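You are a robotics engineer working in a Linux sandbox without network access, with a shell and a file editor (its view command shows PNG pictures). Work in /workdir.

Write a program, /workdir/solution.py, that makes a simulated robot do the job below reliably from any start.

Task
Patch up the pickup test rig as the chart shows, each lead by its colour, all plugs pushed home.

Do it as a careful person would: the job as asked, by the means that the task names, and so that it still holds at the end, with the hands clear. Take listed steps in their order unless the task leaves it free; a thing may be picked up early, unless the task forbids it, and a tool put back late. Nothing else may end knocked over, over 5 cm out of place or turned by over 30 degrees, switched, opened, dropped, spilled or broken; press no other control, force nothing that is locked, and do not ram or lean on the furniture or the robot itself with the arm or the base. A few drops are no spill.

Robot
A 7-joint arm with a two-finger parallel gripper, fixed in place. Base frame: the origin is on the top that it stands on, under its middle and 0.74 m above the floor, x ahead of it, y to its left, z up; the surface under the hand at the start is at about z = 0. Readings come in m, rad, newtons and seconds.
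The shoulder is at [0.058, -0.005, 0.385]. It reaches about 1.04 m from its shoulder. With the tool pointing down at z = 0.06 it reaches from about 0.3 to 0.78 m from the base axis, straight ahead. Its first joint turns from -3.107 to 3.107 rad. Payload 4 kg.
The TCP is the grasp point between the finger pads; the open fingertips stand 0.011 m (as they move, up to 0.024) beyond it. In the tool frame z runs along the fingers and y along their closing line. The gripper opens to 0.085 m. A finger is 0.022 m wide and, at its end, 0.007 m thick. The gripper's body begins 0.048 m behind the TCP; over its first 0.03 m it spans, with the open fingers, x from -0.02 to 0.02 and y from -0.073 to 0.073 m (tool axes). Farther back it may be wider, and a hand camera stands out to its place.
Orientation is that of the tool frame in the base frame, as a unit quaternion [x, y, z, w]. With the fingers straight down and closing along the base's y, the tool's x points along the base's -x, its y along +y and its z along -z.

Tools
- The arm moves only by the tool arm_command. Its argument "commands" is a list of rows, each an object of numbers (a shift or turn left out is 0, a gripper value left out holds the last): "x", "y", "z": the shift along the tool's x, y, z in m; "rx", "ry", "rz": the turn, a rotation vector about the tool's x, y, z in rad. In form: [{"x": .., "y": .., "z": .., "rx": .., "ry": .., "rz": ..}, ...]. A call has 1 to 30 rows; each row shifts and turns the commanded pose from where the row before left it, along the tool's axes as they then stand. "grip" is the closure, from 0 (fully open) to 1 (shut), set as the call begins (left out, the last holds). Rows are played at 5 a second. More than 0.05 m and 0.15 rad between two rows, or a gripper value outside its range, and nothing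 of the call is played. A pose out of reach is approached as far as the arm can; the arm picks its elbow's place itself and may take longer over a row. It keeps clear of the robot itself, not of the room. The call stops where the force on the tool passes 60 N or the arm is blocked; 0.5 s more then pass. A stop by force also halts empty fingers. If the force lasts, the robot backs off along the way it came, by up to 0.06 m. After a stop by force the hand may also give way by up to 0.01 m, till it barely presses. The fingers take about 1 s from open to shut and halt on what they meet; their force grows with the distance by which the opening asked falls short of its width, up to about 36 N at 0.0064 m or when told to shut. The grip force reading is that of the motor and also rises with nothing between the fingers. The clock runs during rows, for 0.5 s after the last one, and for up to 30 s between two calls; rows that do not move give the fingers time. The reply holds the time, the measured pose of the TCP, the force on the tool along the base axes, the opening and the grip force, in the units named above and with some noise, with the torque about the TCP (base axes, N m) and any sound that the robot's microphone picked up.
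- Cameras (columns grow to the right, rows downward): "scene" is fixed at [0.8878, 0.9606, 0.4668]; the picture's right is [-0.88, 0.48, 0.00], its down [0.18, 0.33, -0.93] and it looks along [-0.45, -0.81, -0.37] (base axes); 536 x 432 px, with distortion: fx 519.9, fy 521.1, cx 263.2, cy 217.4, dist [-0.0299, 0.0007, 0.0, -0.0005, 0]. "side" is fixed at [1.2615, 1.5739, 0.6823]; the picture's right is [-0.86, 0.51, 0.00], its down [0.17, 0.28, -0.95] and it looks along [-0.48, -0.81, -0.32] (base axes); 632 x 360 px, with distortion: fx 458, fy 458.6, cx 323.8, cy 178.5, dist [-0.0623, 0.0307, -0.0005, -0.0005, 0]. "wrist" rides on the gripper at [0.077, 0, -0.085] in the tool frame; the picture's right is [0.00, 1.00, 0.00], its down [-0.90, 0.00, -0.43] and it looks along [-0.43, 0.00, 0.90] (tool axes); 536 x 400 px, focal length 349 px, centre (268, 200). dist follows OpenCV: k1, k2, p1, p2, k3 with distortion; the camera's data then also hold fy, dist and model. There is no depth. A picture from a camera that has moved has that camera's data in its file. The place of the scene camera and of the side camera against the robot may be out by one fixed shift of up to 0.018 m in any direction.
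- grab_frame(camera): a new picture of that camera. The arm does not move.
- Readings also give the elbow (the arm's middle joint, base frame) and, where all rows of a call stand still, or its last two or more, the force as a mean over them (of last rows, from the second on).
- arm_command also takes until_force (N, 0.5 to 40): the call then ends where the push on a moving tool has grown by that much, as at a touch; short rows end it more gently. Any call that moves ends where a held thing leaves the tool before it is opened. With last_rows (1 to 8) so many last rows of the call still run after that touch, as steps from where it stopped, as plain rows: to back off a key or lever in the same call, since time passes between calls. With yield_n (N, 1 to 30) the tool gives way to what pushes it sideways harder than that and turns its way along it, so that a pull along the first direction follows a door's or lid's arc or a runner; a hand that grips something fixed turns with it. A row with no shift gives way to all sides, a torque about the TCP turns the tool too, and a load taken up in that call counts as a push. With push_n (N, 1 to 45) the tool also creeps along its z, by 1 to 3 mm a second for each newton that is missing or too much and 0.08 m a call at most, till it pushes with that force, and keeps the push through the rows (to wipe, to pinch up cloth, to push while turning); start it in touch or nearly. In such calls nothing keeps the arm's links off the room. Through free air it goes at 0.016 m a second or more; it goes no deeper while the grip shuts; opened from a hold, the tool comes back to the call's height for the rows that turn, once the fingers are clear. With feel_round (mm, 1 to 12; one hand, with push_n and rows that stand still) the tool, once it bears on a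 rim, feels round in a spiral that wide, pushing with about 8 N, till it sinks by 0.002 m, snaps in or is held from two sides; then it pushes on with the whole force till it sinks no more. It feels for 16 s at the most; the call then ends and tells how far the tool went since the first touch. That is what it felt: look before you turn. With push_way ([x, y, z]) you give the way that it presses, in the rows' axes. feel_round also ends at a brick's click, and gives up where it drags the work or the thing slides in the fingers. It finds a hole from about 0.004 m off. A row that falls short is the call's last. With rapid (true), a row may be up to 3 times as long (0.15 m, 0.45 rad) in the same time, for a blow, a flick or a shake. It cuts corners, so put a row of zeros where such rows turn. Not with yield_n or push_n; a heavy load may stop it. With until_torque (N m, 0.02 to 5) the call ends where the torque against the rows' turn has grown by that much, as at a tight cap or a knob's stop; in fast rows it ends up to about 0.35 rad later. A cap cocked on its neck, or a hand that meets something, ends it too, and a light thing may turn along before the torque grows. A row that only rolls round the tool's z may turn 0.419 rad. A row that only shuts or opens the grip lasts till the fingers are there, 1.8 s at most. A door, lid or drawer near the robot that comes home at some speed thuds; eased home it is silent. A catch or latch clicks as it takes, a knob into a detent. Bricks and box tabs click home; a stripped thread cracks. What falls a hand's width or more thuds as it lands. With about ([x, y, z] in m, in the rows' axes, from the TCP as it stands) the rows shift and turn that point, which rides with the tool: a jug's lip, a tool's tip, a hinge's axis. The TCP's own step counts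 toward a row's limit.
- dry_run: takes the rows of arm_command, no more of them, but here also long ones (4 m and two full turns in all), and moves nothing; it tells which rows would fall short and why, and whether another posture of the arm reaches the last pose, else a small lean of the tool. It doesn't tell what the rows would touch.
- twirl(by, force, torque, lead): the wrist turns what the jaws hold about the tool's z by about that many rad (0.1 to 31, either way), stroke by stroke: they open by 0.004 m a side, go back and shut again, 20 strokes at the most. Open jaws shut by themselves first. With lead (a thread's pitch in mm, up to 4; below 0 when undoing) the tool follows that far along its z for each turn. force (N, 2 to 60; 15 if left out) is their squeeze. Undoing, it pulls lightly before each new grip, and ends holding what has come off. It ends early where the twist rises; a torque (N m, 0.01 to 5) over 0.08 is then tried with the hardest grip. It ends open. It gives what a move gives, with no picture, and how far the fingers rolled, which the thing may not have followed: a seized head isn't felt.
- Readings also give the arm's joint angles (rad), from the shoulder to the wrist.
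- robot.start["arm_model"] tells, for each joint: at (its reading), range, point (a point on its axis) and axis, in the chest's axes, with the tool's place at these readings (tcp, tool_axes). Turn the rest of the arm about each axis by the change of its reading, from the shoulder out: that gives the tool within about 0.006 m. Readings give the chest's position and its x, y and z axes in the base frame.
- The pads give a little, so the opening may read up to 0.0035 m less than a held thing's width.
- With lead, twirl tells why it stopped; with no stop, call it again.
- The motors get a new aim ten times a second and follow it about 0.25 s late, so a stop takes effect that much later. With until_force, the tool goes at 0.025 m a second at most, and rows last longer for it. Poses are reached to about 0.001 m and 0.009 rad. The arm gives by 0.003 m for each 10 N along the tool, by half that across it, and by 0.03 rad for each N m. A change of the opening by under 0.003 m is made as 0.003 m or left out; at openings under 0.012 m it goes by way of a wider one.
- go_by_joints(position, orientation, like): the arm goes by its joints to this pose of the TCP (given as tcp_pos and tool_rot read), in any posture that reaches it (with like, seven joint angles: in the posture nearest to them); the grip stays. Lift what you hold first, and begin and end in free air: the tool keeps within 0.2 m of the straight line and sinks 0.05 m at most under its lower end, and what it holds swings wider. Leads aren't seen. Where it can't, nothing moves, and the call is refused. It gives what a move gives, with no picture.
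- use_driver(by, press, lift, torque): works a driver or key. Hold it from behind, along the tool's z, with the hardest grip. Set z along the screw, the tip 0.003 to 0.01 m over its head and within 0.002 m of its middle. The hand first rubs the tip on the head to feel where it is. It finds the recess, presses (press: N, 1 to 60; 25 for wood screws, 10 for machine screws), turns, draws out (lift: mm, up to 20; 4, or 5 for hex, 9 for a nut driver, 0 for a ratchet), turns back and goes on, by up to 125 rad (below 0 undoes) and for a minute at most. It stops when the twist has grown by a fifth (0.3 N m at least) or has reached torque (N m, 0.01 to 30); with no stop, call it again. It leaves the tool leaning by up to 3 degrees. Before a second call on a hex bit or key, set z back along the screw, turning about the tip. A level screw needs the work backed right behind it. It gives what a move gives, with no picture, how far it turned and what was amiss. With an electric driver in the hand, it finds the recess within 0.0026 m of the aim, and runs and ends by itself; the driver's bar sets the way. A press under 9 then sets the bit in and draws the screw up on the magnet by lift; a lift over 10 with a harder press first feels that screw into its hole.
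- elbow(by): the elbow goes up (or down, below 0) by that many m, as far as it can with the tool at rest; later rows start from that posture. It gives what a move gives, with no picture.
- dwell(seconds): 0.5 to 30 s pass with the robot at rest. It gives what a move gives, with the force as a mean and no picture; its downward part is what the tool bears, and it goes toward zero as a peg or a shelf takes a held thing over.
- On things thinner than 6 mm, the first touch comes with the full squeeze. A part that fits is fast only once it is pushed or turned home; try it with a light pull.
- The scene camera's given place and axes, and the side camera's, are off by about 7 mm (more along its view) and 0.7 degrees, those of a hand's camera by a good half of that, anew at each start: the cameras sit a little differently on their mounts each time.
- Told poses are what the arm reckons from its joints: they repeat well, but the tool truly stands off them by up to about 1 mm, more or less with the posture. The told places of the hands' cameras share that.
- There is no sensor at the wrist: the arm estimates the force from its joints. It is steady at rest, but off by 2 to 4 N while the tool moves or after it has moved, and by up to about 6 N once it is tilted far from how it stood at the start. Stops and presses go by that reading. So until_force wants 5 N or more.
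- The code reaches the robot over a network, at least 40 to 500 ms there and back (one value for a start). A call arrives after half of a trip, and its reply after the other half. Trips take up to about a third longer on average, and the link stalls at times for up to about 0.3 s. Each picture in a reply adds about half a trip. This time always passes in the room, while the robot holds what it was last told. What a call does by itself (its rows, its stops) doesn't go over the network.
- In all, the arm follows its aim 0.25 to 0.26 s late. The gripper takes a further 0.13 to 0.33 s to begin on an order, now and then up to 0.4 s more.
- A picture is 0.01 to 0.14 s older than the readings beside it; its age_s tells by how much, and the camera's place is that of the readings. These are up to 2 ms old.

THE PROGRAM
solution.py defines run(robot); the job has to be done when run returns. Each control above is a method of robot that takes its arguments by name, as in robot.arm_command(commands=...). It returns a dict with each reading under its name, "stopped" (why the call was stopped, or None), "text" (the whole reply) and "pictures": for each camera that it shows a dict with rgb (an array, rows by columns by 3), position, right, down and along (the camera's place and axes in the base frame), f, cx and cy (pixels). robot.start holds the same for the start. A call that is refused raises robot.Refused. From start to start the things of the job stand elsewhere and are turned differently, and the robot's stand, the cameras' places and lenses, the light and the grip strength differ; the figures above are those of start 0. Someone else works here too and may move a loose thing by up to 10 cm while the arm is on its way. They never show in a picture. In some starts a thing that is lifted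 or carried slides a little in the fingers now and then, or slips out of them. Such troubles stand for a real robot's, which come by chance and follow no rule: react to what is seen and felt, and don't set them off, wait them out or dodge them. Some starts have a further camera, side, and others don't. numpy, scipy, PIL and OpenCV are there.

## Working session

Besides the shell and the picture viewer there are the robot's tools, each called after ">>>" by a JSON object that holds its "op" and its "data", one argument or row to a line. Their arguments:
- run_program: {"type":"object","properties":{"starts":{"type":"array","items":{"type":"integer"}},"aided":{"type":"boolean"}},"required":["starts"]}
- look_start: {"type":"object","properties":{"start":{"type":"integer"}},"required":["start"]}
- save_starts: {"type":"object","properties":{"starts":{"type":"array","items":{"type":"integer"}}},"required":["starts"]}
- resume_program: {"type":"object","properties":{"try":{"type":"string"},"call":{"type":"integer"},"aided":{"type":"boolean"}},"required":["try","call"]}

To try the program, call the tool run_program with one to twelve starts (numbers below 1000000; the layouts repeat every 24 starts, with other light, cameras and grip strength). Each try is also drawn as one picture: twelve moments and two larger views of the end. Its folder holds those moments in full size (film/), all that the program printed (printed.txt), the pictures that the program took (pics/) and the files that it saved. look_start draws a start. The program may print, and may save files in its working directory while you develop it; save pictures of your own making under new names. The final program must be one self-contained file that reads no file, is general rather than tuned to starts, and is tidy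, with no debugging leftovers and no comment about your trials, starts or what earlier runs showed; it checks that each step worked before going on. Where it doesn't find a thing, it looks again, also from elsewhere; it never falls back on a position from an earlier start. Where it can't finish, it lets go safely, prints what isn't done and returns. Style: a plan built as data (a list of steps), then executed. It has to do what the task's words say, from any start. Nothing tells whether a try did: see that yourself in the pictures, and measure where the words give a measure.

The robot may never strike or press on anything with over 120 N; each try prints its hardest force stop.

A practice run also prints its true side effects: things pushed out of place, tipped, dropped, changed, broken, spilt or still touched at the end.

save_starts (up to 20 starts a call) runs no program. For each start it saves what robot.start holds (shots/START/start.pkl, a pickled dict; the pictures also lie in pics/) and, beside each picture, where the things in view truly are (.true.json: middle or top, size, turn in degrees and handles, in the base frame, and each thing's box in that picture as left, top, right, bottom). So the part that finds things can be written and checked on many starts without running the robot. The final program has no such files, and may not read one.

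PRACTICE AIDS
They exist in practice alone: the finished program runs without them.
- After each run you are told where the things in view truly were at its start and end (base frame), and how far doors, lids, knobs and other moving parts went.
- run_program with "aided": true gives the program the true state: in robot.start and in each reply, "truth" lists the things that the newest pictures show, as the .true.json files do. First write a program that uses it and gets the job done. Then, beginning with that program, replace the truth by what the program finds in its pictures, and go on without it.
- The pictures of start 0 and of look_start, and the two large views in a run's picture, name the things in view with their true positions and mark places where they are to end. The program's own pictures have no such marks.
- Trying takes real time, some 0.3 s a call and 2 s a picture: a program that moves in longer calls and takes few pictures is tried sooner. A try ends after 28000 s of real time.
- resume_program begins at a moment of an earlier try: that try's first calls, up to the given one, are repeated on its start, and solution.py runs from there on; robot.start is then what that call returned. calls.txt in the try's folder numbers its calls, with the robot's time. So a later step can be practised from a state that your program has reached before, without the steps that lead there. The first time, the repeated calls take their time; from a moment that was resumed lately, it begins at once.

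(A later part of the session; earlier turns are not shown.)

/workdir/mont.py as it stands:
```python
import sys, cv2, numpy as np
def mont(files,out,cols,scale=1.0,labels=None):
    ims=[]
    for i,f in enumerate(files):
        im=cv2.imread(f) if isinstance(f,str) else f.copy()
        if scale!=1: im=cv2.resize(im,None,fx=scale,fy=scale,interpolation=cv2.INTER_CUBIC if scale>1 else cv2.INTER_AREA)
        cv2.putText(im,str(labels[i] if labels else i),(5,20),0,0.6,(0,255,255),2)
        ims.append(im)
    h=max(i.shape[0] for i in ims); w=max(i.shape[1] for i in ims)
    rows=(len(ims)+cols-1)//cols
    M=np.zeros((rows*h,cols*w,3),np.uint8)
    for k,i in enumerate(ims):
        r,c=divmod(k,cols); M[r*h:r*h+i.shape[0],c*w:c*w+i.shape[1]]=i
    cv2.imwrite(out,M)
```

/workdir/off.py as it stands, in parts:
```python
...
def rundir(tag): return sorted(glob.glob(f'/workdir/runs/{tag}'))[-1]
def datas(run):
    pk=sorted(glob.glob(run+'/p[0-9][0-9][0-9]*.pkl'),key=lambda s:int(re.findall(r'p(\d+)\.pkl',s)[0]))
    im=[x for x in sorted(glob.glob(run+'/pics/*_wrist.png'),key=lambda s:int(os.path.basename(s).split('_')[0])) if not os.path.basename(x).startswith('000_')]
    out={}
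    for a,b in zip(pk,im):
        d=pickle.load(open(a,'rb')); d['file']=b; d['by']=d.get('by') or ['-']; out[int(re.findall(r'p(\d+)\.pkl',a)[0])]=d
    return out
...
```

```bash
cd /workdir && cat src/p3.py; cat off.py; cat lg.sh
```

```text
# ---------------------------------------------------------------- motion

def course(poses, step, blend):
    """Poses a step apart along straight legs; so many rows blend at the ends and corners."""
    poses = np.asarray(poses, float)
    legs = np.diff(poses, axis=0)
    angles = np.hypot(legs[:, 3], np.linalg.norm(legs[:, 4:], axis=1))
    rows = np.maximum(np.linalg.norm(legs[:, :3], axis=1) / step, angles / 0.135)
    times = np.r_[0, np.cumsum(rows + 1e-6)]
    ticks = np.linspace(0, times[-1], int(np.ceil(times[-1])) + 1)[1:]
    dense = np.stack([np.interp(ticks, times, column) for column in poses.T], 1)
    padded = np.vstack([[poses[0]] * (blend - 1) + list(dense) + [poses[-1]] * (blend - 1)])
    return np.lib.stride_tricks.sliding_window_view(padded, blend, axis=0).mean(-1)


def rows_along(start, poses, most=(0.049, 0.148)):
    """Command rows from the start through the poses, none longer than most (m, rad)."""
    rows, here = [], start
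    for pose in poses:
        angle = Rotation.from_matrix(axes_of(here).T @ axes_of(pose)).magnitude()
        parts = 1 + int(max(np.linalg.norm(pose[:3] - here[:3]) / most[0], angle / most[1]))
        for there in np.linspace(here, pose, parts + 1)[1:]:
            axes = axes_of(here)
            twist = Rotation.from_matrix(axes.T @ axes_of(there)).as_rotvec()
            values = map(float, [*axes.T @ (there[:3] - here[:3]), *twist])
            rows.append(dict(zip(("x", "y", "z", "rx", "ry", "rz"), values)))
            here = there
    return rows


def wound_pose(position, axes, angles):
    """The pose with as many full turns in its yaw as the wrist's joints have made."""
    twist = angles[6] + angles[4] * np.cos(angles[5]) - np.pi
    return pose_of(position, axes, bearing(wrist_of(pose_of(position, axes))) + twist)


class Joints:
    """The arm's joints, from the model that the robot gives of itself."""

    def __init__(self, start):
        model, chest = start["arm_model"], np.array(start["chest axes"], float)
        self.at, self.range = np.array(model["at"]), np.array(model["range"]).T
        self.points = model["point"] @ chest + start["chest position"]
        self.axes = unit(model["axis"] @ chest)
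        self.tcp = model["tcp"] @ chest + start["chest position"]
        self.tool = (model["tool_axes"] @ chest).T
        self.solved = {}

    def forward(self, angles):
        """The TCP's positions and the tool's axes for rows of joint angles."""
        positions, axes = np.tile(self.tcp, (len(angles), 1)), self.tool
        for k in reversed(range(7)):
            turns = Rotation.from_rotvec(np.outer(angles[:, k] - self.at[k], self.axes[k]))
            positions = turns.apply(positions - self.points[k]) + self.points[k]
            axes = turns.as_matrix() @ axes
        return positions, axes

    def elbow_room(self, angles):
        """The elbow's distance from the robot's pole, for rows of joint angles."""
        elbows = np.tile(self.points[3], (len(angles), 1))
        for k in reversed(range(3)):
            turns = Rotation.from_rotvec(np.outer(angles[:, k] - self.at[k], self.axes[k]))
            elbows = turns.apply(elbows - self.points[k]) + self.points[k]
        return np.linalg.norm(elbows[:, :2] - POLE, axis=1)

    def solve(self, pose):
        """Angles for the pose with the elbow up and the wrist clear of its stops, or None."""
        def misfit(angles):
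            positions, axes = self.forward(angles)
            twist = Rotation.from_matrix(axes @ axes_of(pose).T).as_rotvec()
            return np.c_[300 * (positions - pose[:3]), 100 * twist, 0.5 * angles[:, [2, 4]],
                         2 * np.maximum(np.abs(angles[:, 6]) - 2.5, 0),
                         30 * np.maximum(0.18 - self.elbow_room(angles), 0)]

        def slopes(angles):
            errors = misfit(angles + np.vstack([np.zeros(7), 1e-6 * np.eye(7)]))
            return (errors[1:] - errors[0]).T / 1e-6

        if tuple(pose) not in self.solved:
            low, high = self.range + [[0.01], [-0.01]]
            first = [bearing(wrist_of(pose)), 0.6, 0, 1.7, 0, 0.8, twist_of(pose) + np.pi]
            fit = least_squares(lambda angles: misfit(angles[None])[0],
                                np.clip(first, low + 0.2, high - 0.2), slopes, (low, high), max_nfev=60)
            self.solved[tuple(pose)] = fit.x if np.abs(fit.fun[:6]).max() < 0.5 else None
        return self.solved[tuple(pose)]

    def path(self, angles, stops):
        """Rows of joint angles that lead from these through the stops, or None."""
        path = [angles]
        for stop in stops:
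            goal = self.solve(stop)
            if goal is None:
                return None
            if np.abs(goal - path[-1]).max() > 0.01:
                parts = 1 + int(abs(goal[0] - path[-1][0]) / 1.1)
                path += list(np.linspace(path[-1], goal, parts + 1)[1:])

    def poses(self, path):
        """The hand's poses on the way along a path."""
        angles = np.vstack([path[0]] + [np.linspace(a, b, 4 + int(np.abs(b - a).max() / 0.12))
                                        for a, b in zip(path, path[1:])])
        return np.array([wound_pose(*frame) for frame in zip(*self.forward(angles), angles)])


class Arm:
    """Moves the hand, and keeps track of the pose that it was last told."""

    def __init__(self, robot):
        self.robot, self.reply, self.heard = robot, robot.start, ""
        self.joints, self.opening = Joints(robot.start), FULL_OPENING
        self.aim = self.pose()

    def angles(self):
        return np.array(self.reply["joint angles"])

    def pose(self):
        axes = Rotation.from_quat(self.reply["tool_rot"]).as_matrix()
        return wound_pose(self.reply["tcp_pos"], axes, self.angles())

    def width(self):
        return self.reply["gripper_width"]

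    def arrive(self, reply, aim):
        """Take in the reply to a move. Returns True if the force asked for ended the move."""
        self.reply, stopped = reply, reply["stopped"]
        self.heard += str(reply.get("heard") or "")
        self.aim = self.pose() if stopped else aim
        if stopped and "as much as was asked" not in stopped:
            raise Trouble("the arm was stopped: " + stopped)
        return bool(stopped)

    def send(self, rows, aim, **options):
        grip = float(np.clip(1 - self.opening / FULL_OPENING, 0, 1))
        return self.arrive(self.robot.arm_command(commands=rows, grip=grip, **options), aim)

    def grip(self, opening):
        if opening != self.opening:
            self.opening = opening
            self.send([{"x": 0.0}], self.aim)

    def go(self, path):
        """Follow a path of joint angles through free air; tells whether the arm did."""
        for angles in path[1:]:
            (position,), (axes,) = self.joints.forward(angles[None])
            try:
                reply = self.robot.go_by_joints(
                    position=position.tolist(), like=angles.tolist(),
                    orientation=Rotation.from_matrix(axes).as_quat().tolist())
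            except self.robot.Refused:
                return False
            self.arrive(reply, wound_pose(position, axes, angles))
            self.check_place()
        return True

    def check_place(self):
        if np.linalg.norm((self.pose() - self.aim)[:3]) > 0.012:
            raise Trouble("the hand did not get to where it was sent")

    def follow(self, stops, step=0.012):
        """Go through a few poses nearby, on straight lines."""
        poses = within_reach(course([self.aim, *stops], step, 2))
        for first in range(0, len(poses), 15):
            part = poses[first:first + 15]
            self.send(rows_along(self.aim, part), part[-1])
        self.check_place()

    def settle(self, pose):
        """Go to the pose, and once more if the joints' friction leaves much over."""
        self.follow([pose])
        error = (pose - self.pose())[:3]
        if np.linalg.norm(error) > 0.0013:
            self.follow([shifted(pose, 0.6 * error)])

    def press(self, by, force, step=0.0015):
        """Creep by this much until the force is met; tells whether it was."""
        end = shifted(self.aim, by)
        rows = rows_along(self.aim, course([self.aim, end], max(step, np.linalg.norm(by) / 29), 1))
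        return self.send(rows, end, until_force=force)

    def relax(self):
        """Stop pushing, and stay put."""
        self.send(rows_along(self.aim, [self.pose()]), self.pose())


def routes(start, end, height):
    """Stops from start to end, the short ways first: up to a height, across, and down."""
    low = max(height, min(start[2], end[2]))
    for z in sorted({round(max(low, level), 3) for level in (0, 0.17, 0.25, 0.34, 0.44)}):
        rise, drop = (shifted(pose, UP * (z - pose[2]) * (z > pose[2] + 0.015)) for pose in (start, end))
        for parts in (1, 3):
            stops = within_twist(within_reach(np.linspace(rise, drop, parts + 1)))
            yield [*stops[int(rise[2] == start[2]):len(stops) - int(drop[2] == end[2])], end]


# ---------------------------------------------------------------- planning

def best_view(rig, points, height, start):
    """Hand poses with the camera at this height, first those that show most of the points."""
    cameras = rig.world(grid(np.arange(-0.55, 0.56, 0.1), np.arange(-0.04, 0.5, 0.08), [height]))
    points = points[::1 + len(points) // 300]
    cameras = cameras[np.linalg.norm(cameras[:, None] - points, axis=-1).min(1) < 1.1 * height]
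    shares = np.array([0.03, 0.06, 0.08, 0.1, 0.16, 0.22])[:, None, None, None] / height
    open_sight = rig.distance(points + shares * (cameras[:, None] - points)).min(0) > 0
    open_sight &= np.linalg.norm(cameras[:, None] - points, axis=-1) < 1.35 * height
    poses, scores = [], []
    for yaw, tilt in grid(np.arange(16) * np.pi / 8 + rig.yaw, [-0.3, 0.0, 0.25]):
        axes = hand_axes(yaw, tilt)
        tried = np.tile(pose_of(np.zeros(3), axes), (len(cameras), 1))
        tried[:, :3] = cameras - axes @ CAMERA_AT
        seen = (points - cameras[:, None]) @ (axes @ CAMERA_AXES)
        right, down = seen[..., 0] / seen[..., 2], seen[..., 1] / seen[..., 2]
        shown = (open_sight & (np.abs(right) < 0.68) & (down > -0.48) & (down < 0.1)).mean(1)
        for k in np.flatnonzero((reach_margin(tried) > 0.005) & (shown > 0)):
            for pose in windings(tried[k]):
                effort = 0.03 * abs(pose[3] - start[3]) + 0.1 * np.linalg.norm((pose - start)[:3])
                poses.append(pose)
                scores.append(shown[k] * (1 - effort))
    poses = [poses[k] for k in np.argsort(scores)[::-1][:60]]
    return [pose for pose in poses if rig.clearance(pose, FULL_OPENING)[0] > 0.02]


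class Grasp:
    """A way to hold a lying plug, with the fingertips down on the table. The pads' middle is
    back from the pin's tip; a flipped hand has its camera on the side of the pin.
    direct tells whether the plug can go into a socket from this hold."""

    def __init__(self, plug, tilt, roll, back, opening, flipped=False):
        self.plug, self.opening = plug, opening
        self.direct = plug.radius == BODY_RADIUS and not flipped
        axes = hand_axes(bearing(plug.way) + np.pi * flipped, tilt, roll)
        held = plug.tip - back * plug.way
        corners = grid([-0.011, 0.011], np.array([-1, 1]) * (opening / 2 + 0.007), [FINGER_TIP])
        depth = (held[2] + (corners @ axes[2]).min()) / axes[2, 2]
        self.pose = pose_of(held - depth * axes[:, 2], axes)
        self.note_hold(self.pose)
        body = self.tip - np.outer(np.arange(PIN, BODY_END, 0.001), self.way)
        self.hold = (np.clip(FINGER_TIP - body[:, 2], 0, 0.005) / 0.11
                     * ramp(-np.abs(body[:, 0]), -0.0115, -0.0105)).sum()
        self.cost = 1.5 * (1 - self.hold) + 0.5 * abs(roll) + 0.3 * abs(tilt) + 0.3 * (opening < 0.02)

    def note_hold(self, pose):
        """Keep the plug's tip and way in the axes of the tool, whose fingers centre it."""
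        axes = axes_of(pose) * [1, 0, 1]
        self.tip, self.way = (self.plug.tip - pose[:3]) @ axes, unit(self.plug.way @ axes)

    def correct(self, picture):
        """Take in how the held plug has slid and pitched, by the least change that explains
        where the ends of its body appear."""
        position, axes = picture.tool()
        tip, way = position + axes @ self.tip, axes @ self.way
        shifts, sharpness = body_ends(picture, self.plug.colour, tip, way)
        if sharpness.min() < 0.1:
            raise Trouble("the plug is not seen between the fingers")
        up, pivot = np.cross(self.way, [0, 1, 0]), self.tip[0] / self.way[0]
        ends = np.array([PIN, BODY_END])
        sight = self.tip - np.outer(ends, self.way) + 0.0045 * up - CAMERA_AT
        slants = -(sight @ self.way) / (sight @ up)
        spread = np.array([0.002, 0.001, 0.06])
        effects = np.c_[np.ones(2), slants, slants * (pivot - ends)] * spread
        weights = np.linalg.solve(effects @ effects.T + 0.00025 ** 2 * np.eye(2), shifts)
        slide, rise, pitch = spread * (weights @ effects)
        self.tip = self.tip + slide * self.way + (rise + pitch * pivot) * up
        self.tip[1] += side_offset(picture, tip, way) @ axes[:, 1]
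        self.way = unit(self.way + pitch * up)


def insertions(rig, grasp, socket):
    """(cost, pose) with the held plug level and its tip at the socket's mouth, the best first."""
    way, tilt = heading(rig.yaw), np.arctan2(grasp.way[2], -grasp.way[0])
    rolls = np.array([0, -0.1, 0.1, -0.2, 0.2, -0.3, 0.3, -0.42, 0.42])
    axes = [hand_axes(rig.yaw, tilt, roll) for roll in rolls]
    poses = np.array([pose_of(rig.socket(socket) - a @ grasp.tip, a) for a in axes])
    home = shifted(poses, PIN * way)
    reach = np.minimum(reach_margin(home), reach_margin(shifted(poses, -STAND_OFF * way)))
    clear = rig.clearance(home, RELEASE, but=socket)
    costs = np.abs(rolls) + 0.6 * ramp(-reach, -0.015, 0) + 0.8 * ramp(-clear, -0.007, -0.002)
    return [(costs[k], poses[k]) for k in np.argsort(costs) if reach[k] > 0 and clear[k] > 0.001]


def clutter(table, grasp):
    """What lies where the fingers come down, as a cost."""
    axes, plug = axes_of(grasp.pose), grasp.plug
    aside = np.linspace(0.0095, grasp.opening / 2 + 0.008, 6)
    prints = grid(np.linspace(-0.012, 0.012, 9), np.r_[aside, -aside], [FINGER_TIP])
    prints = prints @ axes.T + grasp.pose[:3]
    cost = 4 * np.mean(table.at(prints) > table.OTHER)
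    for other in table.plugs:
        if other is not plug and np.linalg.norm(other.middle - plug.middle) < 0.07:
            spine = other.tip - np.outer(np.linspace(0.004, PLUG_END, 12), other.way)
            gap = np.linalg.norm((prints[:, None] - spine)[..., :2], axis=-1).min()
            cost += 1.5 * ramp(-gap, -BODY_RADIUS - 0.002, -BODY_RADIUS + 0.002)
    return cost


def best_grasp(table, plug, sockets):
    """The best grasp for bringing the plug into one of the sockets, or None. It may be one
    that only serves to lay the plug somewhere else first."""
    rig, grasps, best = table.rig, [], None
    tilts = (0.0, 0.09, 0.17, 0.26, 0.35, 0.44, 0.52, 0.62, -0.09, -0.17, -0.26, -0.35, -0.44, -0.52)
    for tilt, back, flipped in itertools.product(tilts, (0.028, 0.031, 0.034, 0.037, 0.041), (0, 1)):
        tried = [Grasp(plug, tilt, roll, back, opening, flipped)
                 for roll in (0.0, -0.08, 0.08, -0.16, 0.16) for opening in OPENINGS]
        for grasp, margin in zip(tried, reach_margin([grasp.pose for grasp in tried])):
            if margin > 0 and grasp.hold > 0.15:
                grasp.cost += 0.5 * ramp(-margin, -0.015, 0) + REGRASP * (not grasp.direct)
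                grasps.append(grasp)
    for grasp in sorted(grasps, key=lambda grasp: grasp.cost):
        if best and grasp.cost >= best.cost:
            break
        clear = rig.clearance([grasp.pose, hover_of(grasp.pose)], grasp.opening).min()
        if clear < 0.004:
            continue
        grasp.cost += clutter(table, grasp) + 0.5 * ramp(-clear, -0.012, -0.004)
        if grasp.direct and not (best and grasp.cost >= best.cost):
            costs = [cost for socket in sockets for cost, _ in insertions(rig, grasp, socket)]
            cost = min(costs, default=np.inf) + 1.5 * ramp(-grasp.hold, -0.6, -0.2)
            grasp.cost += min(cost, REGRASP)
            grasp.direct = cost < REGRASP
        if not best or grasp.cost < best.cost:
            best = grasp
    return best


def awkwardness(rig, spots):
    """How hard it is for the hand to come down at these spots of the table, from 0 to 2."""
    upright = np.c_[spots * [1, 1, 0] + FINGER_TIP * UP, 0 * spots]
    return (ramp(-rig.distance(spots + 0.06 * UP), -0.11, -0.04)
            + ramp(-reach_margin(upright), -0.06, 0))


def hover_of(pose):
    return within_reach(drawn_back(pose, HOVER))


def approach_of(rig, insertion):
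    return within_reach(shifted(drawn_back(insertion, 0.05), -0.025 * heading(rig.yaw)))


def swing_cost(rig, sockets, grasp_pose, insertion):
    """For the second plug's way from the table to its socket: 0 if the lead ends as a plain
    bow, more if it gets a loop. The poses count their full turns."""
    first, second = sockets
    chord = bearing(grasp_pose[:3] - rig.socket(first, PLUG_END))
    swing = insertion[3] - grasp_pose[3]
    bend = wrap(chord - rig.yaw - np.pi) + wrap(grasp_pose[3] - chord) + swing
    return abs(bend - np.pi * np.sign(second - first)) / (2 * np.pi) + 0.05 * abs(swing)


def landings(table, sockets):
    """(cost, socket, way): where the free plug can be laid when the held one goes into that
    socket. The way leads from the socket to the free plug."""
    rig, room, found = table.rig, table.room(), []
    waiting = [code for colour, code in table.CODES.items() if colour not in rig.filled.values()]
    for pair, angle in itertools.product((sockets, sockets[::-1]), np.arange(-1.5, 1.51, 0.1)):
        yaw = rig.yaw + np.pi + angle
        track = rig.socket(pair[0], PLUG_END) * [1, 1, 0] + np.outer(
            np.linspace(0, TOUCH_DOWN, 80), heading(yaw))
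        spot = track[0] + LAID * heading(yaw)
        poses = [np.r_[spot[:2], 0.025, yaw + off, 0, 0] for off in (-0.7, 0.0, 0.7)]
        ends = windings(np.r_[rig.socket(pair[1], 0.03), rig.yaw, 0, 0])
        swings = [min(swing_cost(rig, pair, start, end) for start in windings(pose) for end in ends)
                  for pose in poses]
        solid = rig.distance(track[-20:] + 0.08 * UP).min()
        cost = (3 * ramp(-reach_margin(poses[1]), -0.04, 0.04) + 3 * ramp(-solid, -0.13, -0.03)
                + 2 * ramp(-table.at(track[-20:], room).min(), -0.07, 0)
                + 0.4 * np.isin(table.at(track), waiting).any() + 0.2 * angle ** 2 + np.mean(swings))
        if solid > 0.03:
            found.append((cost, pair[0], heading(yaw)))
    return sorted(found, key=lambda landing: landing[0])


def laying_legs(landing, end):
    """From above the landing spot down to the end, in an arc that keeps the lead stretched."""
    span = (end[:3] - landing) * [1, 1, 0]
    legs = [np.r_[landing + 0.04 * heading(end[3]) + HANG * UP, end[3], 0, 0]]
    last = np.arctan2(end[2], np.linalg.norm(span))
    for share in (0.0, 0.25, 0.5, 0.75):
        angle = np.pi / 2 + share * (last - np.pi / 2)
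        radius = STRETCHED + share * (np.hypot(end[2], np.linalg.norm(span)) - STRETCHED)
        place = landing + radius * (np.cos(angle) * unit(span) + np.sin(angle) * UP)
        legs.append(np.r_[place + 0.04 * (1 - share) * heading(end[3]), end[3], share * end[4:]])
    return list(within_twist(within_reach(legs))) + [end]


def resting_poses(table, grasp, start, anchor):
    """Poses that lay the held plug where it is easy to take again, the best first.
    The anchor is where the cord leaves the lead's other plug, if that sits in its socket."""
    rig, poses, costs = table.rig, [], []
    spots = table.spots()
    moved = np.linalg.norm((spots - start[:3])[:, :2], axis=1)
    wanted = 0.25 if grasp.plug.radius == CORD_RADIUS else 0.0
    base = 3 * (ramp(-table.at(spots, table.room()), -0.06, -0.015) + awkwardness(rig, spots)
                + np.abs(moved - wanted))
    for swing in np.arange(-3, 3.1, 0.5):
        axes = turn(z=start[3] + swing - grasp.pose[3]) @ axes_of(grasp.pose)
        tried = shifted(pose_of(UP * grasp.pose[2], axes, start[3] + swing), spots)
        cost = base + 0.2 * abs(swing)
        usable = (reach_margin(tried) > 0.005) & (np.abs(twist_of(tried) + np.pi) < np.pi)
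        if anchor is not None:
            chords = spots - anchor
            usable &= np.linalg.norm(chords, axis=1) < CORD - 0.04
            cost += 1 - unit(chords) @ axes @ grasp.way
        poses += list(tried[usable])
        costs += list(cost[usable])
    return [poses[k] for k in np.argsort(costs)[:60:4]]


def order_of_leads(table, wiring):
    """The colours in the order in which the leads are least in one another's way."""
    def hindrance(first, later):
        a, d, _ = table.rig.local(table.points[table.cells == table.CODES[later]]).T
        near = np.exp(-((a - SOCKET_A[wiring[first]].mean()) / 0.18) ** 2 - (d / 0.3) ** 2) * (d > 0)
        return near.sum() / (1 + len(near)) + 0.6 * table.lies_over(later, first)

    costs = {pair: hindrance(*pair) for pair in itertools.permutations(wiring, 2)}
    return min(itertools.permutations(wiring),
               key=lambda order: sum(costs[pair] for pair in itertools.combinations(order, 2)))
import glob,pickle,cv2,numpy as np,os,re
np.set_printoptions(precision=4,suppress=True,linewidth=200)
import sol as S
from mont import mont
def rundir(tag): return sorted(glob.glob(f'/workdir/runs/{tag}'))[-1]
def datas(run):
    pk=sorted(glob.glob(run+'/p[0-9][0-9][0-9]*.pkl'),key=lambda s:int(re.findall(r'p(\d+)\.pkl',s)[0]))
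    im=[x for x in sorted(glob.glob(run+'/pics/*_wrist.png'),key=lambda s:int(os.path.basename(s).split('_')[0])) if not os.path.basename(x).startswith('000_')]
    out={}
    for a,b in zip(pk,im):
        d=pickle.load(open(a,'rb')); d['file']=b; d['by']=d.get('by') or ['-']; out[int(re.findall(r'p(\d+)\.pkl',a)[0])]=d
    return out
def pic(d,mount=None,hide=True,wood=None):
    d=dict(d); d['rgb']=cv2.imread(d['file'])[...,::-1].copy()
    p=S.Picture(d,d['mount'] if mount is None else mount,wood if wood is not None else d.get('wood'))
    if hide: p.hide_fingers(d['width'])
    return p
def rig_of(d):
    r=S.Rig(*d['rig'][:3]); r.filled=d['rig'][3]; return r
BGR={'white':(255,255,255),'red':(0,0,255),'yellow':(0,255,255),'blue':(255,120,0),'green':(0,255,0),'purple':(255,0,200)}
def draw(p,plugs,scale=1):
    im=cv2.resize(p.rgb[...,::-1],None,fx=scale,fy=scale,interpolation=cv2.INTER_CUBIC)
    for g in plugs:
        side=np.cross(g.way,S.UP); side/=np.linalg.norm(side)
        q=np.array([g.tip,g.tip-0.014*g.way+0.009*side,g.tip-0.05*g.way+0.009*side,g.tip-0.05*g.way-0.009*side,g.tip-0.014*g.way-0.009*side])
        px=((p.project(q)+0.5)*scale-0.5)
        cv2.polylines(im,[(px*16).astype(np.int32)],True,BGR[g.colour],1,cv2.LINE_AA,4)

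    return im
def tablemap(t):
    pal=np.array([(40,40,40),(120,160,190),(0,0,0)]+[BGR[c] for c in S.HUES],np.uint8)
    im=pal[t.cells].transpose(1,0,2).copy()
    for g in t.plugs:
        f=lambda x:tuple(((t.rig.local(x)[:2]-t.corner)/t.CELL).astype(int))
        cv2.arrowedLine(im,f(g.tip-0.05*g.way),f(g.tip+0.01*g.way),(0,0,128),1,tipLength=0.2)
    return im
def crops(run,keys=None,out='tmp/m.png',box=(195,345,228,308),scale=2,cols=10,by=('take','insert')):
    D=datas(rundir(run)); ims=[];lb=[]
    for k,d in D.items():
        if (keys is None and d['by'] and d['by'][0] in by) or (keys is not None and k in keys):
            ims.append(cv2.imread(d['file'])[box[0]:box[1],box[2]:box[3]]); lb.append(f"{k}{d['by'][0][0]}")
    mont(ims,out,cols,scale,lb); return lb
#!/bin/bash
# lg.sh run [from-call to-call] : compact log
f=$(ls -d /workdir/runs/$1 | tail -1)/log.txt
if [ -z "$2" ]; then grep -v -E '^ +#[0-9]+ (t=|picture)' $f | grep -v difficulty | cut -c1-${W:-190}; 
else awk -v a=$2 -v b=$3 '{ if (match($0,/#[0-9]+/)) n=substr($0,RSTART+1,RLENGTH-1)+0; if (n>=a && n<=b) print }' $f | sed 's/: the push on the tool grew by as much as was asked.*/ TOUCH/; s/stopped in row/stop/' | cut -c1-${W:-190}; fi
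```

```bash
cd /workdir && for s in 25 26 27 28 29 30 31 32 33 34 35 36; do echo $s $(tail -1 runs/014_start$s/log.txt); done; ./lg.sh '014_start35' 0 100 | cut -c1-170 | head -120
```

```text
25 END real 2557
26 END real 1352
27 END real 1347
28 END real 6742
29 END real 99
30 END real 1655
31 END real 2344
32 END real 1873
33 END real 5637
34 END real 1190
35 END real 206
36 END real 1195
> locate_rig ()
    #1 t=1 n=3 adz=[0.338, 0.3117, 0.4098] F=[1.3, -2.1, -1.4] w=0.0852 q=[0.8, 0.3, -0.1, 1.5, 0.0, 1.3, 2.3]  
 = find_rig ((_, _, _)) [0.5172, 0.1028, 5.4978]
    #2 t=6 n=0 adz=[0.0001, 0.13, 0.4101] F=[1.1, -1.2, -0.3] w=0.0852 q=[0.5, 0.3, -0.0, 1.5, 0.0, 1.3, 1.9]  
    #3 picture ['locate_rig']
 = find_rig ((_)) [0.5712, 0.1468, 5.4978]
 = fit_socket_row (_, [0.5712, 0.1468, 5.4978]) ([0.5698, 0.1525, 5.4978], 10)
    #4 t=8 n=0 adz=[-0.0004, 0.1302, 0.4099] F=[0.6, -1.8, 0.5] w=0.0852 q=[0.5, 0.4, -0.0, 1.3, 0.0, 1.4, 1.8]  
    #5 picture ['locate_rig']
 = find_rig ((_)) [0.5252, 0.0998, 5.4978]
 = fit_socket_row (_, [0.5252, 0.0998, 5.4978]) ([0.5188, 0.102, 5.4978], 10)
    #6 t=10 n=0 adz=[0.0002, 0.1297, 0.4099] F=[3.1, -2.1, 0.3] w=0.0852 q=[0.4, 0.3, -0.0, 1.5, 0.0, 1.3, 1.9]  
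    #7 picture ['locate_rig']
 = find_rig ((_)) None
    #8 t=16 n=0 adz=[0.1418, -0.0022, 0.4301] F=[1.2, -0.9, 0.5] w=0.0852 q=[0.0, 0.1, 0.0, 1.7, -0.0, 1.4, 0.0]  
    #9 picture ['locate_rig']
 = find_rig ((_)) [0.5508, -0.0188, 2.3562]
    #10 t=20 n=0 adz=[0.0001, 0.1301, 0.41] F=[-1.0, -2.7, -0.6] w=0.0852 q=[-0.2, 0.7, 0.0, 0.8, -0.0, 1.6, -0.6]  
    #11 picture ['locate_rig']
 = find_rig ((_)) [0.5222, 0.0858, 5.5058]
 = fit_socket_row (_, [0.5222, 0.0858, 5.5058]) ([0.5256, 0.0936, 5.5508], 1)
    #12 t=28 n=0 adz=[0.0002, 0.1297, 0.4098] F=[0.0, -1.6, -0.2] w=0.0852 q=[0.4, 0.3, -0.0, 1.6, 0.0, 1.3, 1.9]  
    #13 picture ['locate_rig']
 = find_rig ((_)) None
    #14 t=35 n=0 adz=[0.0021, 0.3544, 0.4304] F=[4.0, -1.3, 1.2] w=0.0852 q=[1.0, 0.2, -0.1, 1.6, 0.0, 1.4, -0.1]  
    #15 picture ['locate_rig']
 = find_rig ((_)) None
    #16 t=39 n=0 adz=[0.1811, 0.6725, 0.4299] F=[0.2, -0.5, 0.0] w=0.0852 q=[1.3, 0.5, -1.0, 1.4, 0.4, 1.5, -0.5]  
    #17 picture ['locate_rig']
 = find_rig ((_)) None
    #18 t=42 n=0 adz=[-0.0331, 0.3333, 0.4148] F=[1.0, -1.0, 1.0] w=0.0852 q=[0.5, 0.4, -0.7, 1.5, 0.3, 1.4, -0.3]  
    #19 t=45 n=0 adz=[0.123, -0.0211, 0.4168] F=[1.8, -1.5, 0.3] w=0.0852 q=[-0.2, 0.3, -0.3, 1.5, 0.1, 1.4, -0.1]  
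    #20 t=48 n=0 adz=[0.4917, -0.0861, 0.43] F=[1.9, -0.7, -0.1] w=0.0852 q=[-1.0, 0.2, 0.0, 1.6, -0.0, 1.4, 0.1]  
    #21 picture ['locate_rig']
 = find_rig ((_)) [0.3988, -0.1858, 2.3562]
    #22 t=50 n=0 adz=[-0.0016, 0.1281, 0.4104] F=[-9.0, 0.6, 0.9] w=0.0852 q=[-0.6, 0.5, -0.0, 1.2, -0.0, 1.4, -0.2]  
    #23 picture ['locate_rig']
 = find_rig ((_)) [0.5058, -0.0818, 2.3562]
 = fit_socket_row (_, [0.5058, -0.0818, 2.3562]) ([0.5065, -0.0882, 2.3562], 0)
! locate_rig the rig was not found
> recover ()
 > let_go ()
    #24 t=51 n=1 adz=[-0.0009, 0.1284, 0.4103] F=[-0.8, -1.1, 0.1] w=0.0852 q=[-0.6, 0.5, -0.0, 1.2, -0.0, 1.4, -0.2]  
> locate_rig ()
    #25 t=52 n=2 adz=[-0.001, 0.1282, 0.4209] F=[0.7, -1.7, -1.6] w=0.0852 q=[-0.6, 0.5, -0.0, 1.2, -0.0, 1.5, -0.2]  
 = find_rig ((_, _, _)) [0.5172, 0.1028, 5.4978]
    #26 t=61 n=0 adz=[0.0002, 0.1301, 0.4104] F=[1.0, -2.5, 1.1] w=0.0852 q=[0.4, 0.3, -0.1, 1.5, 0.0, 1.3, 1.8]  
    #27 picture ['locate_rig']
 = find_rig ((_)) None
    #28 t=68 n=0 adz=[0.1414, -0.0039, 0.4301] F=[0.2, -2.5, 1.5] w=0.0852 q=[0.0, 0.1, 0.0, 1.7, -0.0, 1.4, 0.0]  
    #29 picture ['locate_rig']
 = find_rig ((_)) [0.4988, -0.0708, 2.3562]
    #30 t=70 n=0 adz=[-0.0009, 0.1304, 0.4103] F=[0.4, -0.2, 0.6] w=0.0852 q=[-0.3, 0.6, 0.0, 1.0, -0.0, 1.5, -0.5]  
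    #31 picture ['locate_rig']
 = find_rig ((_)) [0.5212, 0.0968, 5.4898]
 = fit_socket_row (_, [0.5212, 0.0968, 5.4898]) ([0.5084, 0.0969, 5.4848], 1)
    #32 t=78 n=0 adz=[0.0003, 0.1298, 0.4105] F=[1.2, -1.5, -1.1] w=0.0852 q=[0.4, 0.2, -0.1, 1.6, 0.0, 1.3, 1.8]  
    #33 picture ['locate_rig']
 = find_rig ((_)) None
    #34 t=85 n=0 adz=[0.0156, 0.3387, 0.4296] F=[2.3, -0.2, 0.1] w=0.0852 q=[1.0, 0.2, -0.1, 1.6, 0.0, 1.4, -0.1]  
    #35 picture ['locate_rig']
 = find_rig ((_)) None
    #36 t=89 n=0 adz=[0.215, 0.6452, 0.4298] F=[0.6, -0.1, 0.4] w=0.0852 q=[1.3, 0.5, -1.0, 1.4, 0.4, 1.5, -0.5]  
    #37 picture ['locate_rig']
 = find_rig ((_)) None
    #38 t=92 n=0 adz=[-0.0209, 0.3213, 0.4143] F=[0.7, -3.9, 0.4] w=0.0852 q=[0.5, 0.4, -0.7, 1.4, 0.3, 1.5, -0.3]  
    #39 t=94 n=0 adz=[0.1107, -0.0434, 0.4159] F=[0.8, -1.1, -1.1] w=0.0852 q=[-0.2, 0.3, -0.3, 1.5, 0.1, 1.4, -0.1]  
    #40 t=97 n=0 adz=[0.4748, -0.1322, 0.43] F=[0.7, -1.0, -0.1] w=0.0852 q=[-1.0, 0.2, 0.0, 1.6, -0.0, 1.4, 0.1]  
    #41 picture ['locate_rig']
 = find_rig ((_)) [0.3988, -0.1858, 2.3562]
    #42 t=100 n=0 adz=[-0.0015, 0.1282, 0.4102] F=[-8.0, 0.3, 1.3] w=0.0852 q=[-0.6, 0.5, 0.0, 1.2, -0.0, 1.4, -0.2]  
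    #43 picture ['locate_rig']
 = find_rig ((_)) [0.5018, -0.0858, 2.3562]
 = fit_socket_row (_, [0.5018, -0.0858, 2.3562]) ([0.5068, -0.088, 2.3562], 1)
    #44 t=102 n=0 adz=[-0.0024, 0.1258, 0.4148] F=[-22.6, 5.8, 6.3] w=0.0852 q=[-0.3, 0.6, 0.0, 1.0, -0.0, 1.4, -0.5]  
    #45 picture ['locate_rig']
 = find_rig ((_)) [0.5232, 0.0878, 5.5058]
 = fit_socket_row (_, [0.5232, 0.0878, 5.5058]) ([0.521, 0.0984, 5.4758], 0)
    #46 t=110 n=0 adz=[-0.0, 0.1306, 0.4101] F=[1.2, -2.5, -0.7] w=0.0852 q=[0.4, 0.3, -0.0, 1.5, 0.0, 1.3, 1.8]  
    #47 picture ['locate_rig']
 = find_rig ((_)) None
! locate_rig the rig was not found
> recover ()
 > let_go ()
    #48 t=111 n=1 adz=[-0.0, 0.1305, 0.4099] F=[1.1, -2.4, -0.7] w=0.0852 q=[0.4, 0.3, -0.0, 1.5, 0.0, 1.3, 1.8]  
> locate_rig ()
    #49 t=112 n=2 adz=[-0.0, 0.1303, 0.42] F=[0.2, -2.2, -0.1] w=0.0852 q=[0.4, 0.3, -0.0, 1.5, 0.0, 1.4, 1.8]  
 = find_rig ((_, _, _)) [0.5172, 0.1028, 5.4978]
    #50 t=115 n=0 adz=[-0.0007, 0.1302, 0.4097] F=[1.4, -1.5, 0.6] w=0.0852 q=[0.5, 0.3, -0.0, 1.5, 0.0, 1.3, 1.9]  
    #51 picture ['locate_rig']
 = find_rig ((_)) None
    #52 t=122 n=0 adz=[0.1412, -0.0044, 0.43] F=[-0.6, 0.3, 0.7] w=0.0852 q=[0.0, 0.1, 0.0, 1.6, -0.0, 1.4, 0.0]  
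    #53 picture ['locate_rig']
 = find_rig ((_)) [0.4378, -0.1518, 2.3802]
    #54 t=124 n=0 adz=[0.0058, 0.1256, 0.4083] F=[-5.0, 13.2, -2.4] w=0.0852 q=[-0.4, 0.5, 0.0, 1.2, 0.0, 1.4, -0.3]  
    #55 picture ['locate_rig']
 = find_rig ((_)) [0.5278, -0.0598, 2.3482]
 = fit_socket_row (_, [0.5278, -0.0598, 2.3482]) ([0.5378, -0.0571, 2.3582], 0)
    #56 t=126 n=0 adz=[-0.001, 0.1278, 0.4186] F=[-13.6, 5.6, 8.3] w=0.0852 q=[-0.2, 0.6, 0.0, 0.9, 0.0, 1.5, -0.5]  
    #57 picture ['locate_rig']
 = find_rig ((_)) [0.5202, 0.0918, 5.4818]
 = fit_socket_row (_, [0.5202, 0.0918, 5.4818]) ([0.5315, 0.0902, 5.4468], 1)
    #58 t=134 n=0 adz=[-0.0004, 0.1302, 0.4099] F=[2.8, -2.1, 2.0] w=0.0852 q=[0.4, 0.3, -0.0, 1.5, 0.0, 1.3, 1.8]  
    #59 picture ['locate_rig']
 = find_rig ((_)) None
    #60 t=141 n=0 adz=[0.0406, 0.3591, 0.4299] F=[0.2, -3.2, 1.7] w=0.0852 q=[1.0, 0.2, -0.0, 1.6, 0.0, 1.4, -0.1]  
    #61 picture ['locate_rig']
 = find_rig ((_)) None
    #62 t=145 n=0 adz=[0.252, 0.6572, 0.43] F=[1.3, -1.7, 0.5] w=0.0852 q=[1.3, 0.5, -1.0, 1.4, 0.4, 1.5, -0.5]  
    #63 picture ['locate_rig']
 = find_rig ((_)) None
    #64 t=148 n=0 adz=[0.0037, 0.3423, 0.4152] F=[1.7, -2.1, -0.2] w=0.0852 q=[0.5, 0.4, -0.7, 1.4, 0.3, 1.5, -0.3]  
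    #65 t=151 n=0 adz=[0.1218, -0.0271, 0.4165] F=[2.3, -1.6, 1.0] w=0.0852 q=[-0.2, 0.3, -0.3, 1.5, 0.1, 1.4, -0.1]  
    #66 t=154 n=0 adz=[0.4821, -0.1297, 0.4302] F=[-0.2, -2.3, 0.0] w=0.0852 q=[-1.0, 0.2, 0.0, 1.6, -0.0, 1.4, 0.1]  
    #67 picture ['locate_rig']
 = find_rig ((_)) [0.3988, -0.1858, 2.3482]
    #68 t=156 n=0 adz=[-0.0018, 0.1284, 0.41] F=[-8.5, 0.8, 0.1] w=0.0852 q=[-0.6, 0.5, 0.0, 1.2, -0.0, 1.4, -0.2]  
    #69 picture ['locate_rig']
 = find_rig ((_)) [0.5348, -0.0528, 2.3562]
 = fit_socket_row (_, [0.5348, -0.0528, 2.3562]) ([0.5362, -0.0585, 2.3562], 0)
```

View /workdir/runs/014_start35/film.png

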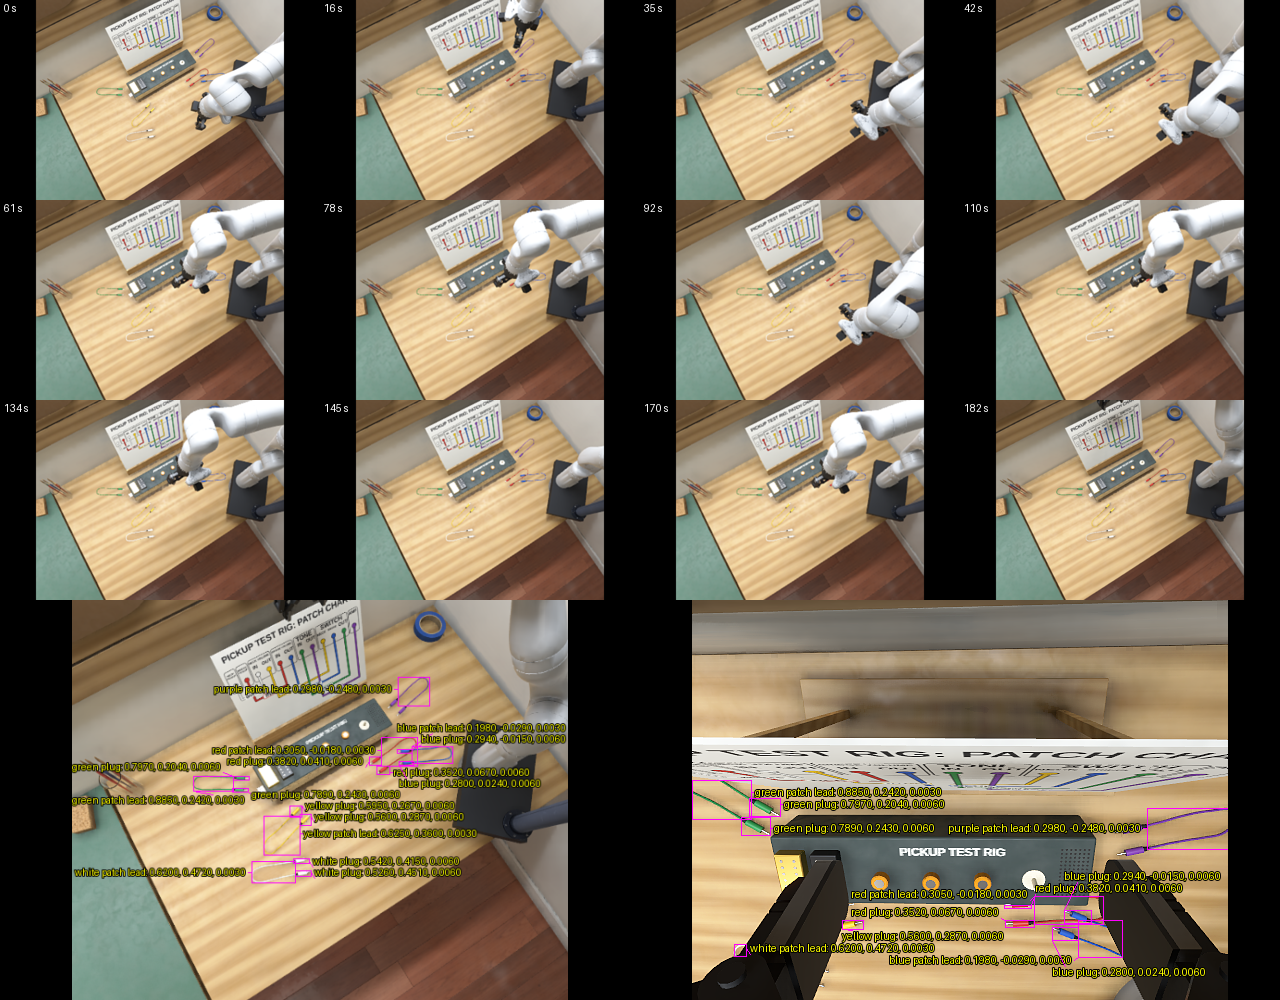

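```bash
cd /workdir && cat mont.py && cat > t5.py <<'E'
from off import *
import sys
ims=[];lb=[]
for tag,keys in (('014_start35',(3,5,7,9)),('014_start34',(3,5,7,9)),('014_start33',(3,5,7,9))):
    D=datas(rundir(tag))
    for k in list(D)[:4]:
        ims.append(cv2.imread(D[k]['file'])); lb.append(f'{tag[-2:]}:{k}')
mont(ims,'tmp/m.png',4,0.7,lb)
E
python3 t5.py; ./lg.sh '014_start34' 0 40 | grep -v picture | cut -c1-150|head -40;  ./lg.sh '014_start33' 0 40 | grep -E "find_rig|fit_|!" | cut -c1-150|head -30
```

```text
import sys, cv2, numpy as np
def mont(files,out,cols,scale=1.0,labels=None):
    ims=[]
    for i,f in enumerate(files):
        im=cv2.imread(f) if isinstance(f,str) else f.copy()
        if scale!=1: im=cv2.resize(im,None,fx=scale,fy=scale,interpolation=cv2.INTER_CUBIC if scale>1 else cv2.INTER_AREA)
        cv2.putText(im,str(labels[i] if labels else i),(5,20),0,0.6,(0,255,255),2)
        ims.append(im)
    h=max(i.shape[0] for i in ims); w=max(i.shape[1] for i in ims)
    rows=(len(ims)+cols-1)//cols
    M=np.zeros((rows*h,cols*w,3),np.uint8)
    for k,i in enumerate(ims):
        r,c=divmod(k,cols); M[r*h:r*h+i.shape[0],c*w:c*w+i.shape[1]]=i
    cv2.imwrite(out,M)
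> locate_rig ()
    #1 t=2 n=5 adz=[0.5351, 0.1679, 0.4103] F=[-0.4, -0.2, -2.3] w=0.0853 q=[-0.1, 0.6, -0.8, 1.2, 0.4, 1.5, 2.5]  
 = find_rig ((_, _, _)) [0.438, 0.1115, 4.6964]
    #2 t=9 n=0 adz=[0.0001, 0.1297, 0.4101] F=[0.1, -0.4, -2.1] w=0.0853 q=[0.5, 0.3, -0.0, 1.4, 0.0, 1.4, 1.0]  
 = find_rig ((_)) [0.496, 0.1035, 4.7124]
 = fit_socket_row (_, [0.496, 0.1035, 4.7124]) ([0.494, 0.0985, 4.6974], 1)
    #4 t=14 n=0 adz=[0.0164, -0.1121, 0.4302] F=[-0.3, 1.1, -1.6] w=0.0853 q=[0.0, 0.1, 0.0, 1.6, -0.0, 1.4, 0.0]  
 = find_rig ((_)) [0.433, 0.099, 4.7473]
    #6 t=18 n=0 adz=[0.0001, 0.1299, 0.4101] F=[-0.2, 0.4, -1.1] w=0.0853 q=[0.5, 0.3, -0.0, 1.5, 0.0, 1.4, 1.0]  
 = find_rig ((_)) [0.493, 0.1035, 4.7044]
 = fit_socket_row (_, [0.493, 0.1035, 4.7044]) ([0.484, 0.0976, 4.7094], 2)
    #8 t=23 n=0 adz=[0.1638, 0.2357, 0.4306] F=[1.6, 0.9, -1.8] w=0.0853 q=[1.0, 0.2, -0.0, 1.6, 0.0, 1.4, -0.1]  
 = find_rig ((_)) [0.433, 0.107, 4.7313]
    #10 t=27 n=0 adz=[-0.0002, 0.1296, 0.41] F=[-0.6, 0.2, -1.9] w=0.0853 q=[0.6, 0.3, -0.0, 1.5, 0.0, 1.4, 1.0]  
 = find_rig ((_)) [0.498, 0.1025, 4.7044]
 = fit_socket_row (_, [0.498, 0.1025, 4.7044]) ([0.494, 0.0995, 4.6894], 1)
    #12 t=33 n=0 adz=[0.5228, 0.3121, 0.4297] F=[0.5, 1.3, -1.4] w=0.0853 q=[1.3, 0.5, -1.0, 1.4, 0.4, 1.5, -0.5]  
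 = find_rig ((_)) None
    #14 t=36 n=0 adz=[0.1296, 0.236, 0.4149] F=[-1.5, 0.6, -2.5] w=0.0853 q=[0.5, 0.4, -0.7, 1.5, 0.3, 1.5, -0.3]  
    #15 t=39 n=0 adz=[-0.0238, -0.1191, 0.4169] F=[-0.3, 0.3, -1.0] w=0.0853 q=[-0.2, 0.3, -0.3, 1.5, 0.1, 1.4, -0.1]  
    #16 t=41 n=0 adz=[0.0252, -0.2707, 0.4276] F=[-0.8, 1.2, -1.1] w=0.0845 q=[-0.6, 0.2, -0.2, 1.6, 0.0, 1.4, -0.0] the force on the tool passed its 
! locate_rig the arm was stopped: the force on the tool passed its limit at 60 N (the readings are from after the stop); the commanded pose is now the
> recover ()
 > let_go ()
    #17 t=42 n=1 adz=[0.0248, -0.2701, 0.4273] F=[0.0, 2.6, -0.1] w=0.0840 q=[-0.6, 0.2, -0.2, 1.6, 0.0, 1.4, -0.0]  
> locate_rig ()
    #18 t=43 n=2 adz=[0.0246, -0.2699, 0.4356] F=[-0.1, 3.7, -3.0] w=0.0840 q=[-0.6, 0.2, -0.2, 1.5, 0.0, 1.4, -0.0]  
 = find_rig ((_, _, _)) [0.438, 0.1115, 4.6964]
    #19 t=47 n=0 adz=[-0.0424, -0.083, 0.4239] F=[0.3, -1.0, -1.8] w=0.0845 q=[-0.0, 0.3, -0.1, 1.5, 0.0, 1.4, 0.5]  
    #20 t=49 n=0 adz=[0.0008, 0.1304, 0.4097] F=[2.0, 0.5, -0.9] w=0.0845 q=[0.6, 0.3, -0.0, 1.4, 0.0, 1.4, 1.0]  
 = find_rig ((_)) [0.509, 0.1035, 4.7124]
 = fit_socket_row (_, [0.509, 0.1035, 4.7124]) ([0.512, 0.1065, 4.7124], 9)
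    #22 t=51 n=0 adz=[-0.0002, 0.1294, 0.4098] F=[-1.4, 0.4, -2.2] w=0.0845 q=[0.5, 0.5, -0.0, 1.2, 0.0, 1.5, 1.1]  
 = find_rig ((_)) [0.442, 0.1035, 4.7044]
 = fit_socket_row (_, [0.442, 0.1035, 4.7044]) ([0.441, 0.1065, 4.7094], 8)
    #24 t=53 n=0 adz=[0.0003, 0.1302, 0.4105] F=[1.6, -0.1, -1.7] w=0.0845 q=[0.6, 0.3, 0.0, 1.4, -0.0, 1.4, 1.0]  
 = find_rig ((_)) [0.512, 0.1035, 4.7044]
 = fit_socket_row (_, [0.512, 0.1035, 4.7044]) ([0.512, 0.1065, 4.7094], 9)
    #26 t=55 n=0 adz=[-0.0001, 0.1305, 0.4095] F=[-0.1, -0.2, -1.2] w=0.0845 q=[0.5, 0.5, 0.0, 1.2, -0.0, 1.5, 1.1]  
 = find_rig ((_)) [0.443, 0.1035, 4.7044]
 = find_rig ((_, _, _)) [0.5796, 0.1676, 5.5167]
 = find_rig ((_)) [0.5222, 0.0998, 5.5138]
 = fit_socket_row (_, [0.5222, 0.0998, 5.5138]) ([0.5201, 0.0977, 5.5038], 12)
 = find_rig ((_)) [0.5752, 0.1528, 5.4898]
 = fit_socket_row (_, [0.5752, 0.1528, 5.4898]) ([0.5709, 0.15, 5.5048], 10)
 = find_rig ((_)) [0.5212, 0.1008, 5.5058]
 = fit_socket_row (_, [0.5212, 0.1008, 5.5058]) ([0.5205, 0.0987, 5.5008], 12)
 = find_rig ((_)) [0.5682, 0.1438, 5.4898]
 = fit_socket_row (_, [0.5682, 0.1438, 5.4898]) ([0.5703, 0.1502, 5.5048], 10)
 = find_rig ((_)) [0.5212, 0.1018, 5.4978]
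 = fit_socket_row (_, [0.5212, 0.1018, 5.4978]) ([0.5205, 0.0983, 5.5028], 12)
 = find_rig ((_)) [0.5662, 0.1438, 5.4898]
 = fit_socket_row (_, [0.5662, 0.1438, 5.4898]) ([0.5712, 0.1502, 5.5048], 10)
 = find_rig ((_)) [0.5222, 0.0998, 5.5218]
 = fit_socket_row (_, [0.5222, 0.0998, 5.5218]) ([0.5208, 0.0984, 5.5018], 11)
 = find_rig ((_)) [0.5732, 0.1508, 5.4978]
 = fit_socket_row (_, [0.5732, 0.1508, 5.4978]) ([0.571, 0.1501, 5.5078], 10)
 = find_rig ((_)) [0.5222, 0.0998, 5.5138]
 = fit_socket_row (_, [0.5222, 0.0998, 5.5138]) ([0.5208, 0.0984, 5.5038], 11)
 = find_rig ((_)) [0.5662, 0.1438, 5.4898]
 = fit_socket_row (_, [0.5662, 0.1438, 5.4898]) ([0.5705, 0.1509, 5.5048], 9)
! locate_rig the rig was not found
 = find_rig ((_, _, _)) [0.5796, 0.1676, 5.5167]
 = find_rig ((_)) [0.5212, 0.0988, 5.5218]
 = fit_socket_row (_, [0.5212, 0.0988, 5.5218]) ([0.5205, 0.0981, 5.5018], 11)
 = find_rig ((_)) [0.5672, 0.1428, 5.4978]
 = fit_socket_row (_, [0.5672, 0.1428, 5.4978]) ([0.5707, 0.1506, 5.5078], 10)
 = find_rig ((_)) [0.5232, 0.1008, 5.4978]
 = fit_socket_row (_, [0.5232, 0.1008, 5.4978]) ([0.5203, 0.098, 5.5028], 11)
 = find_rig ((_)) [0.5272, 0.1068, 5.5218]
```

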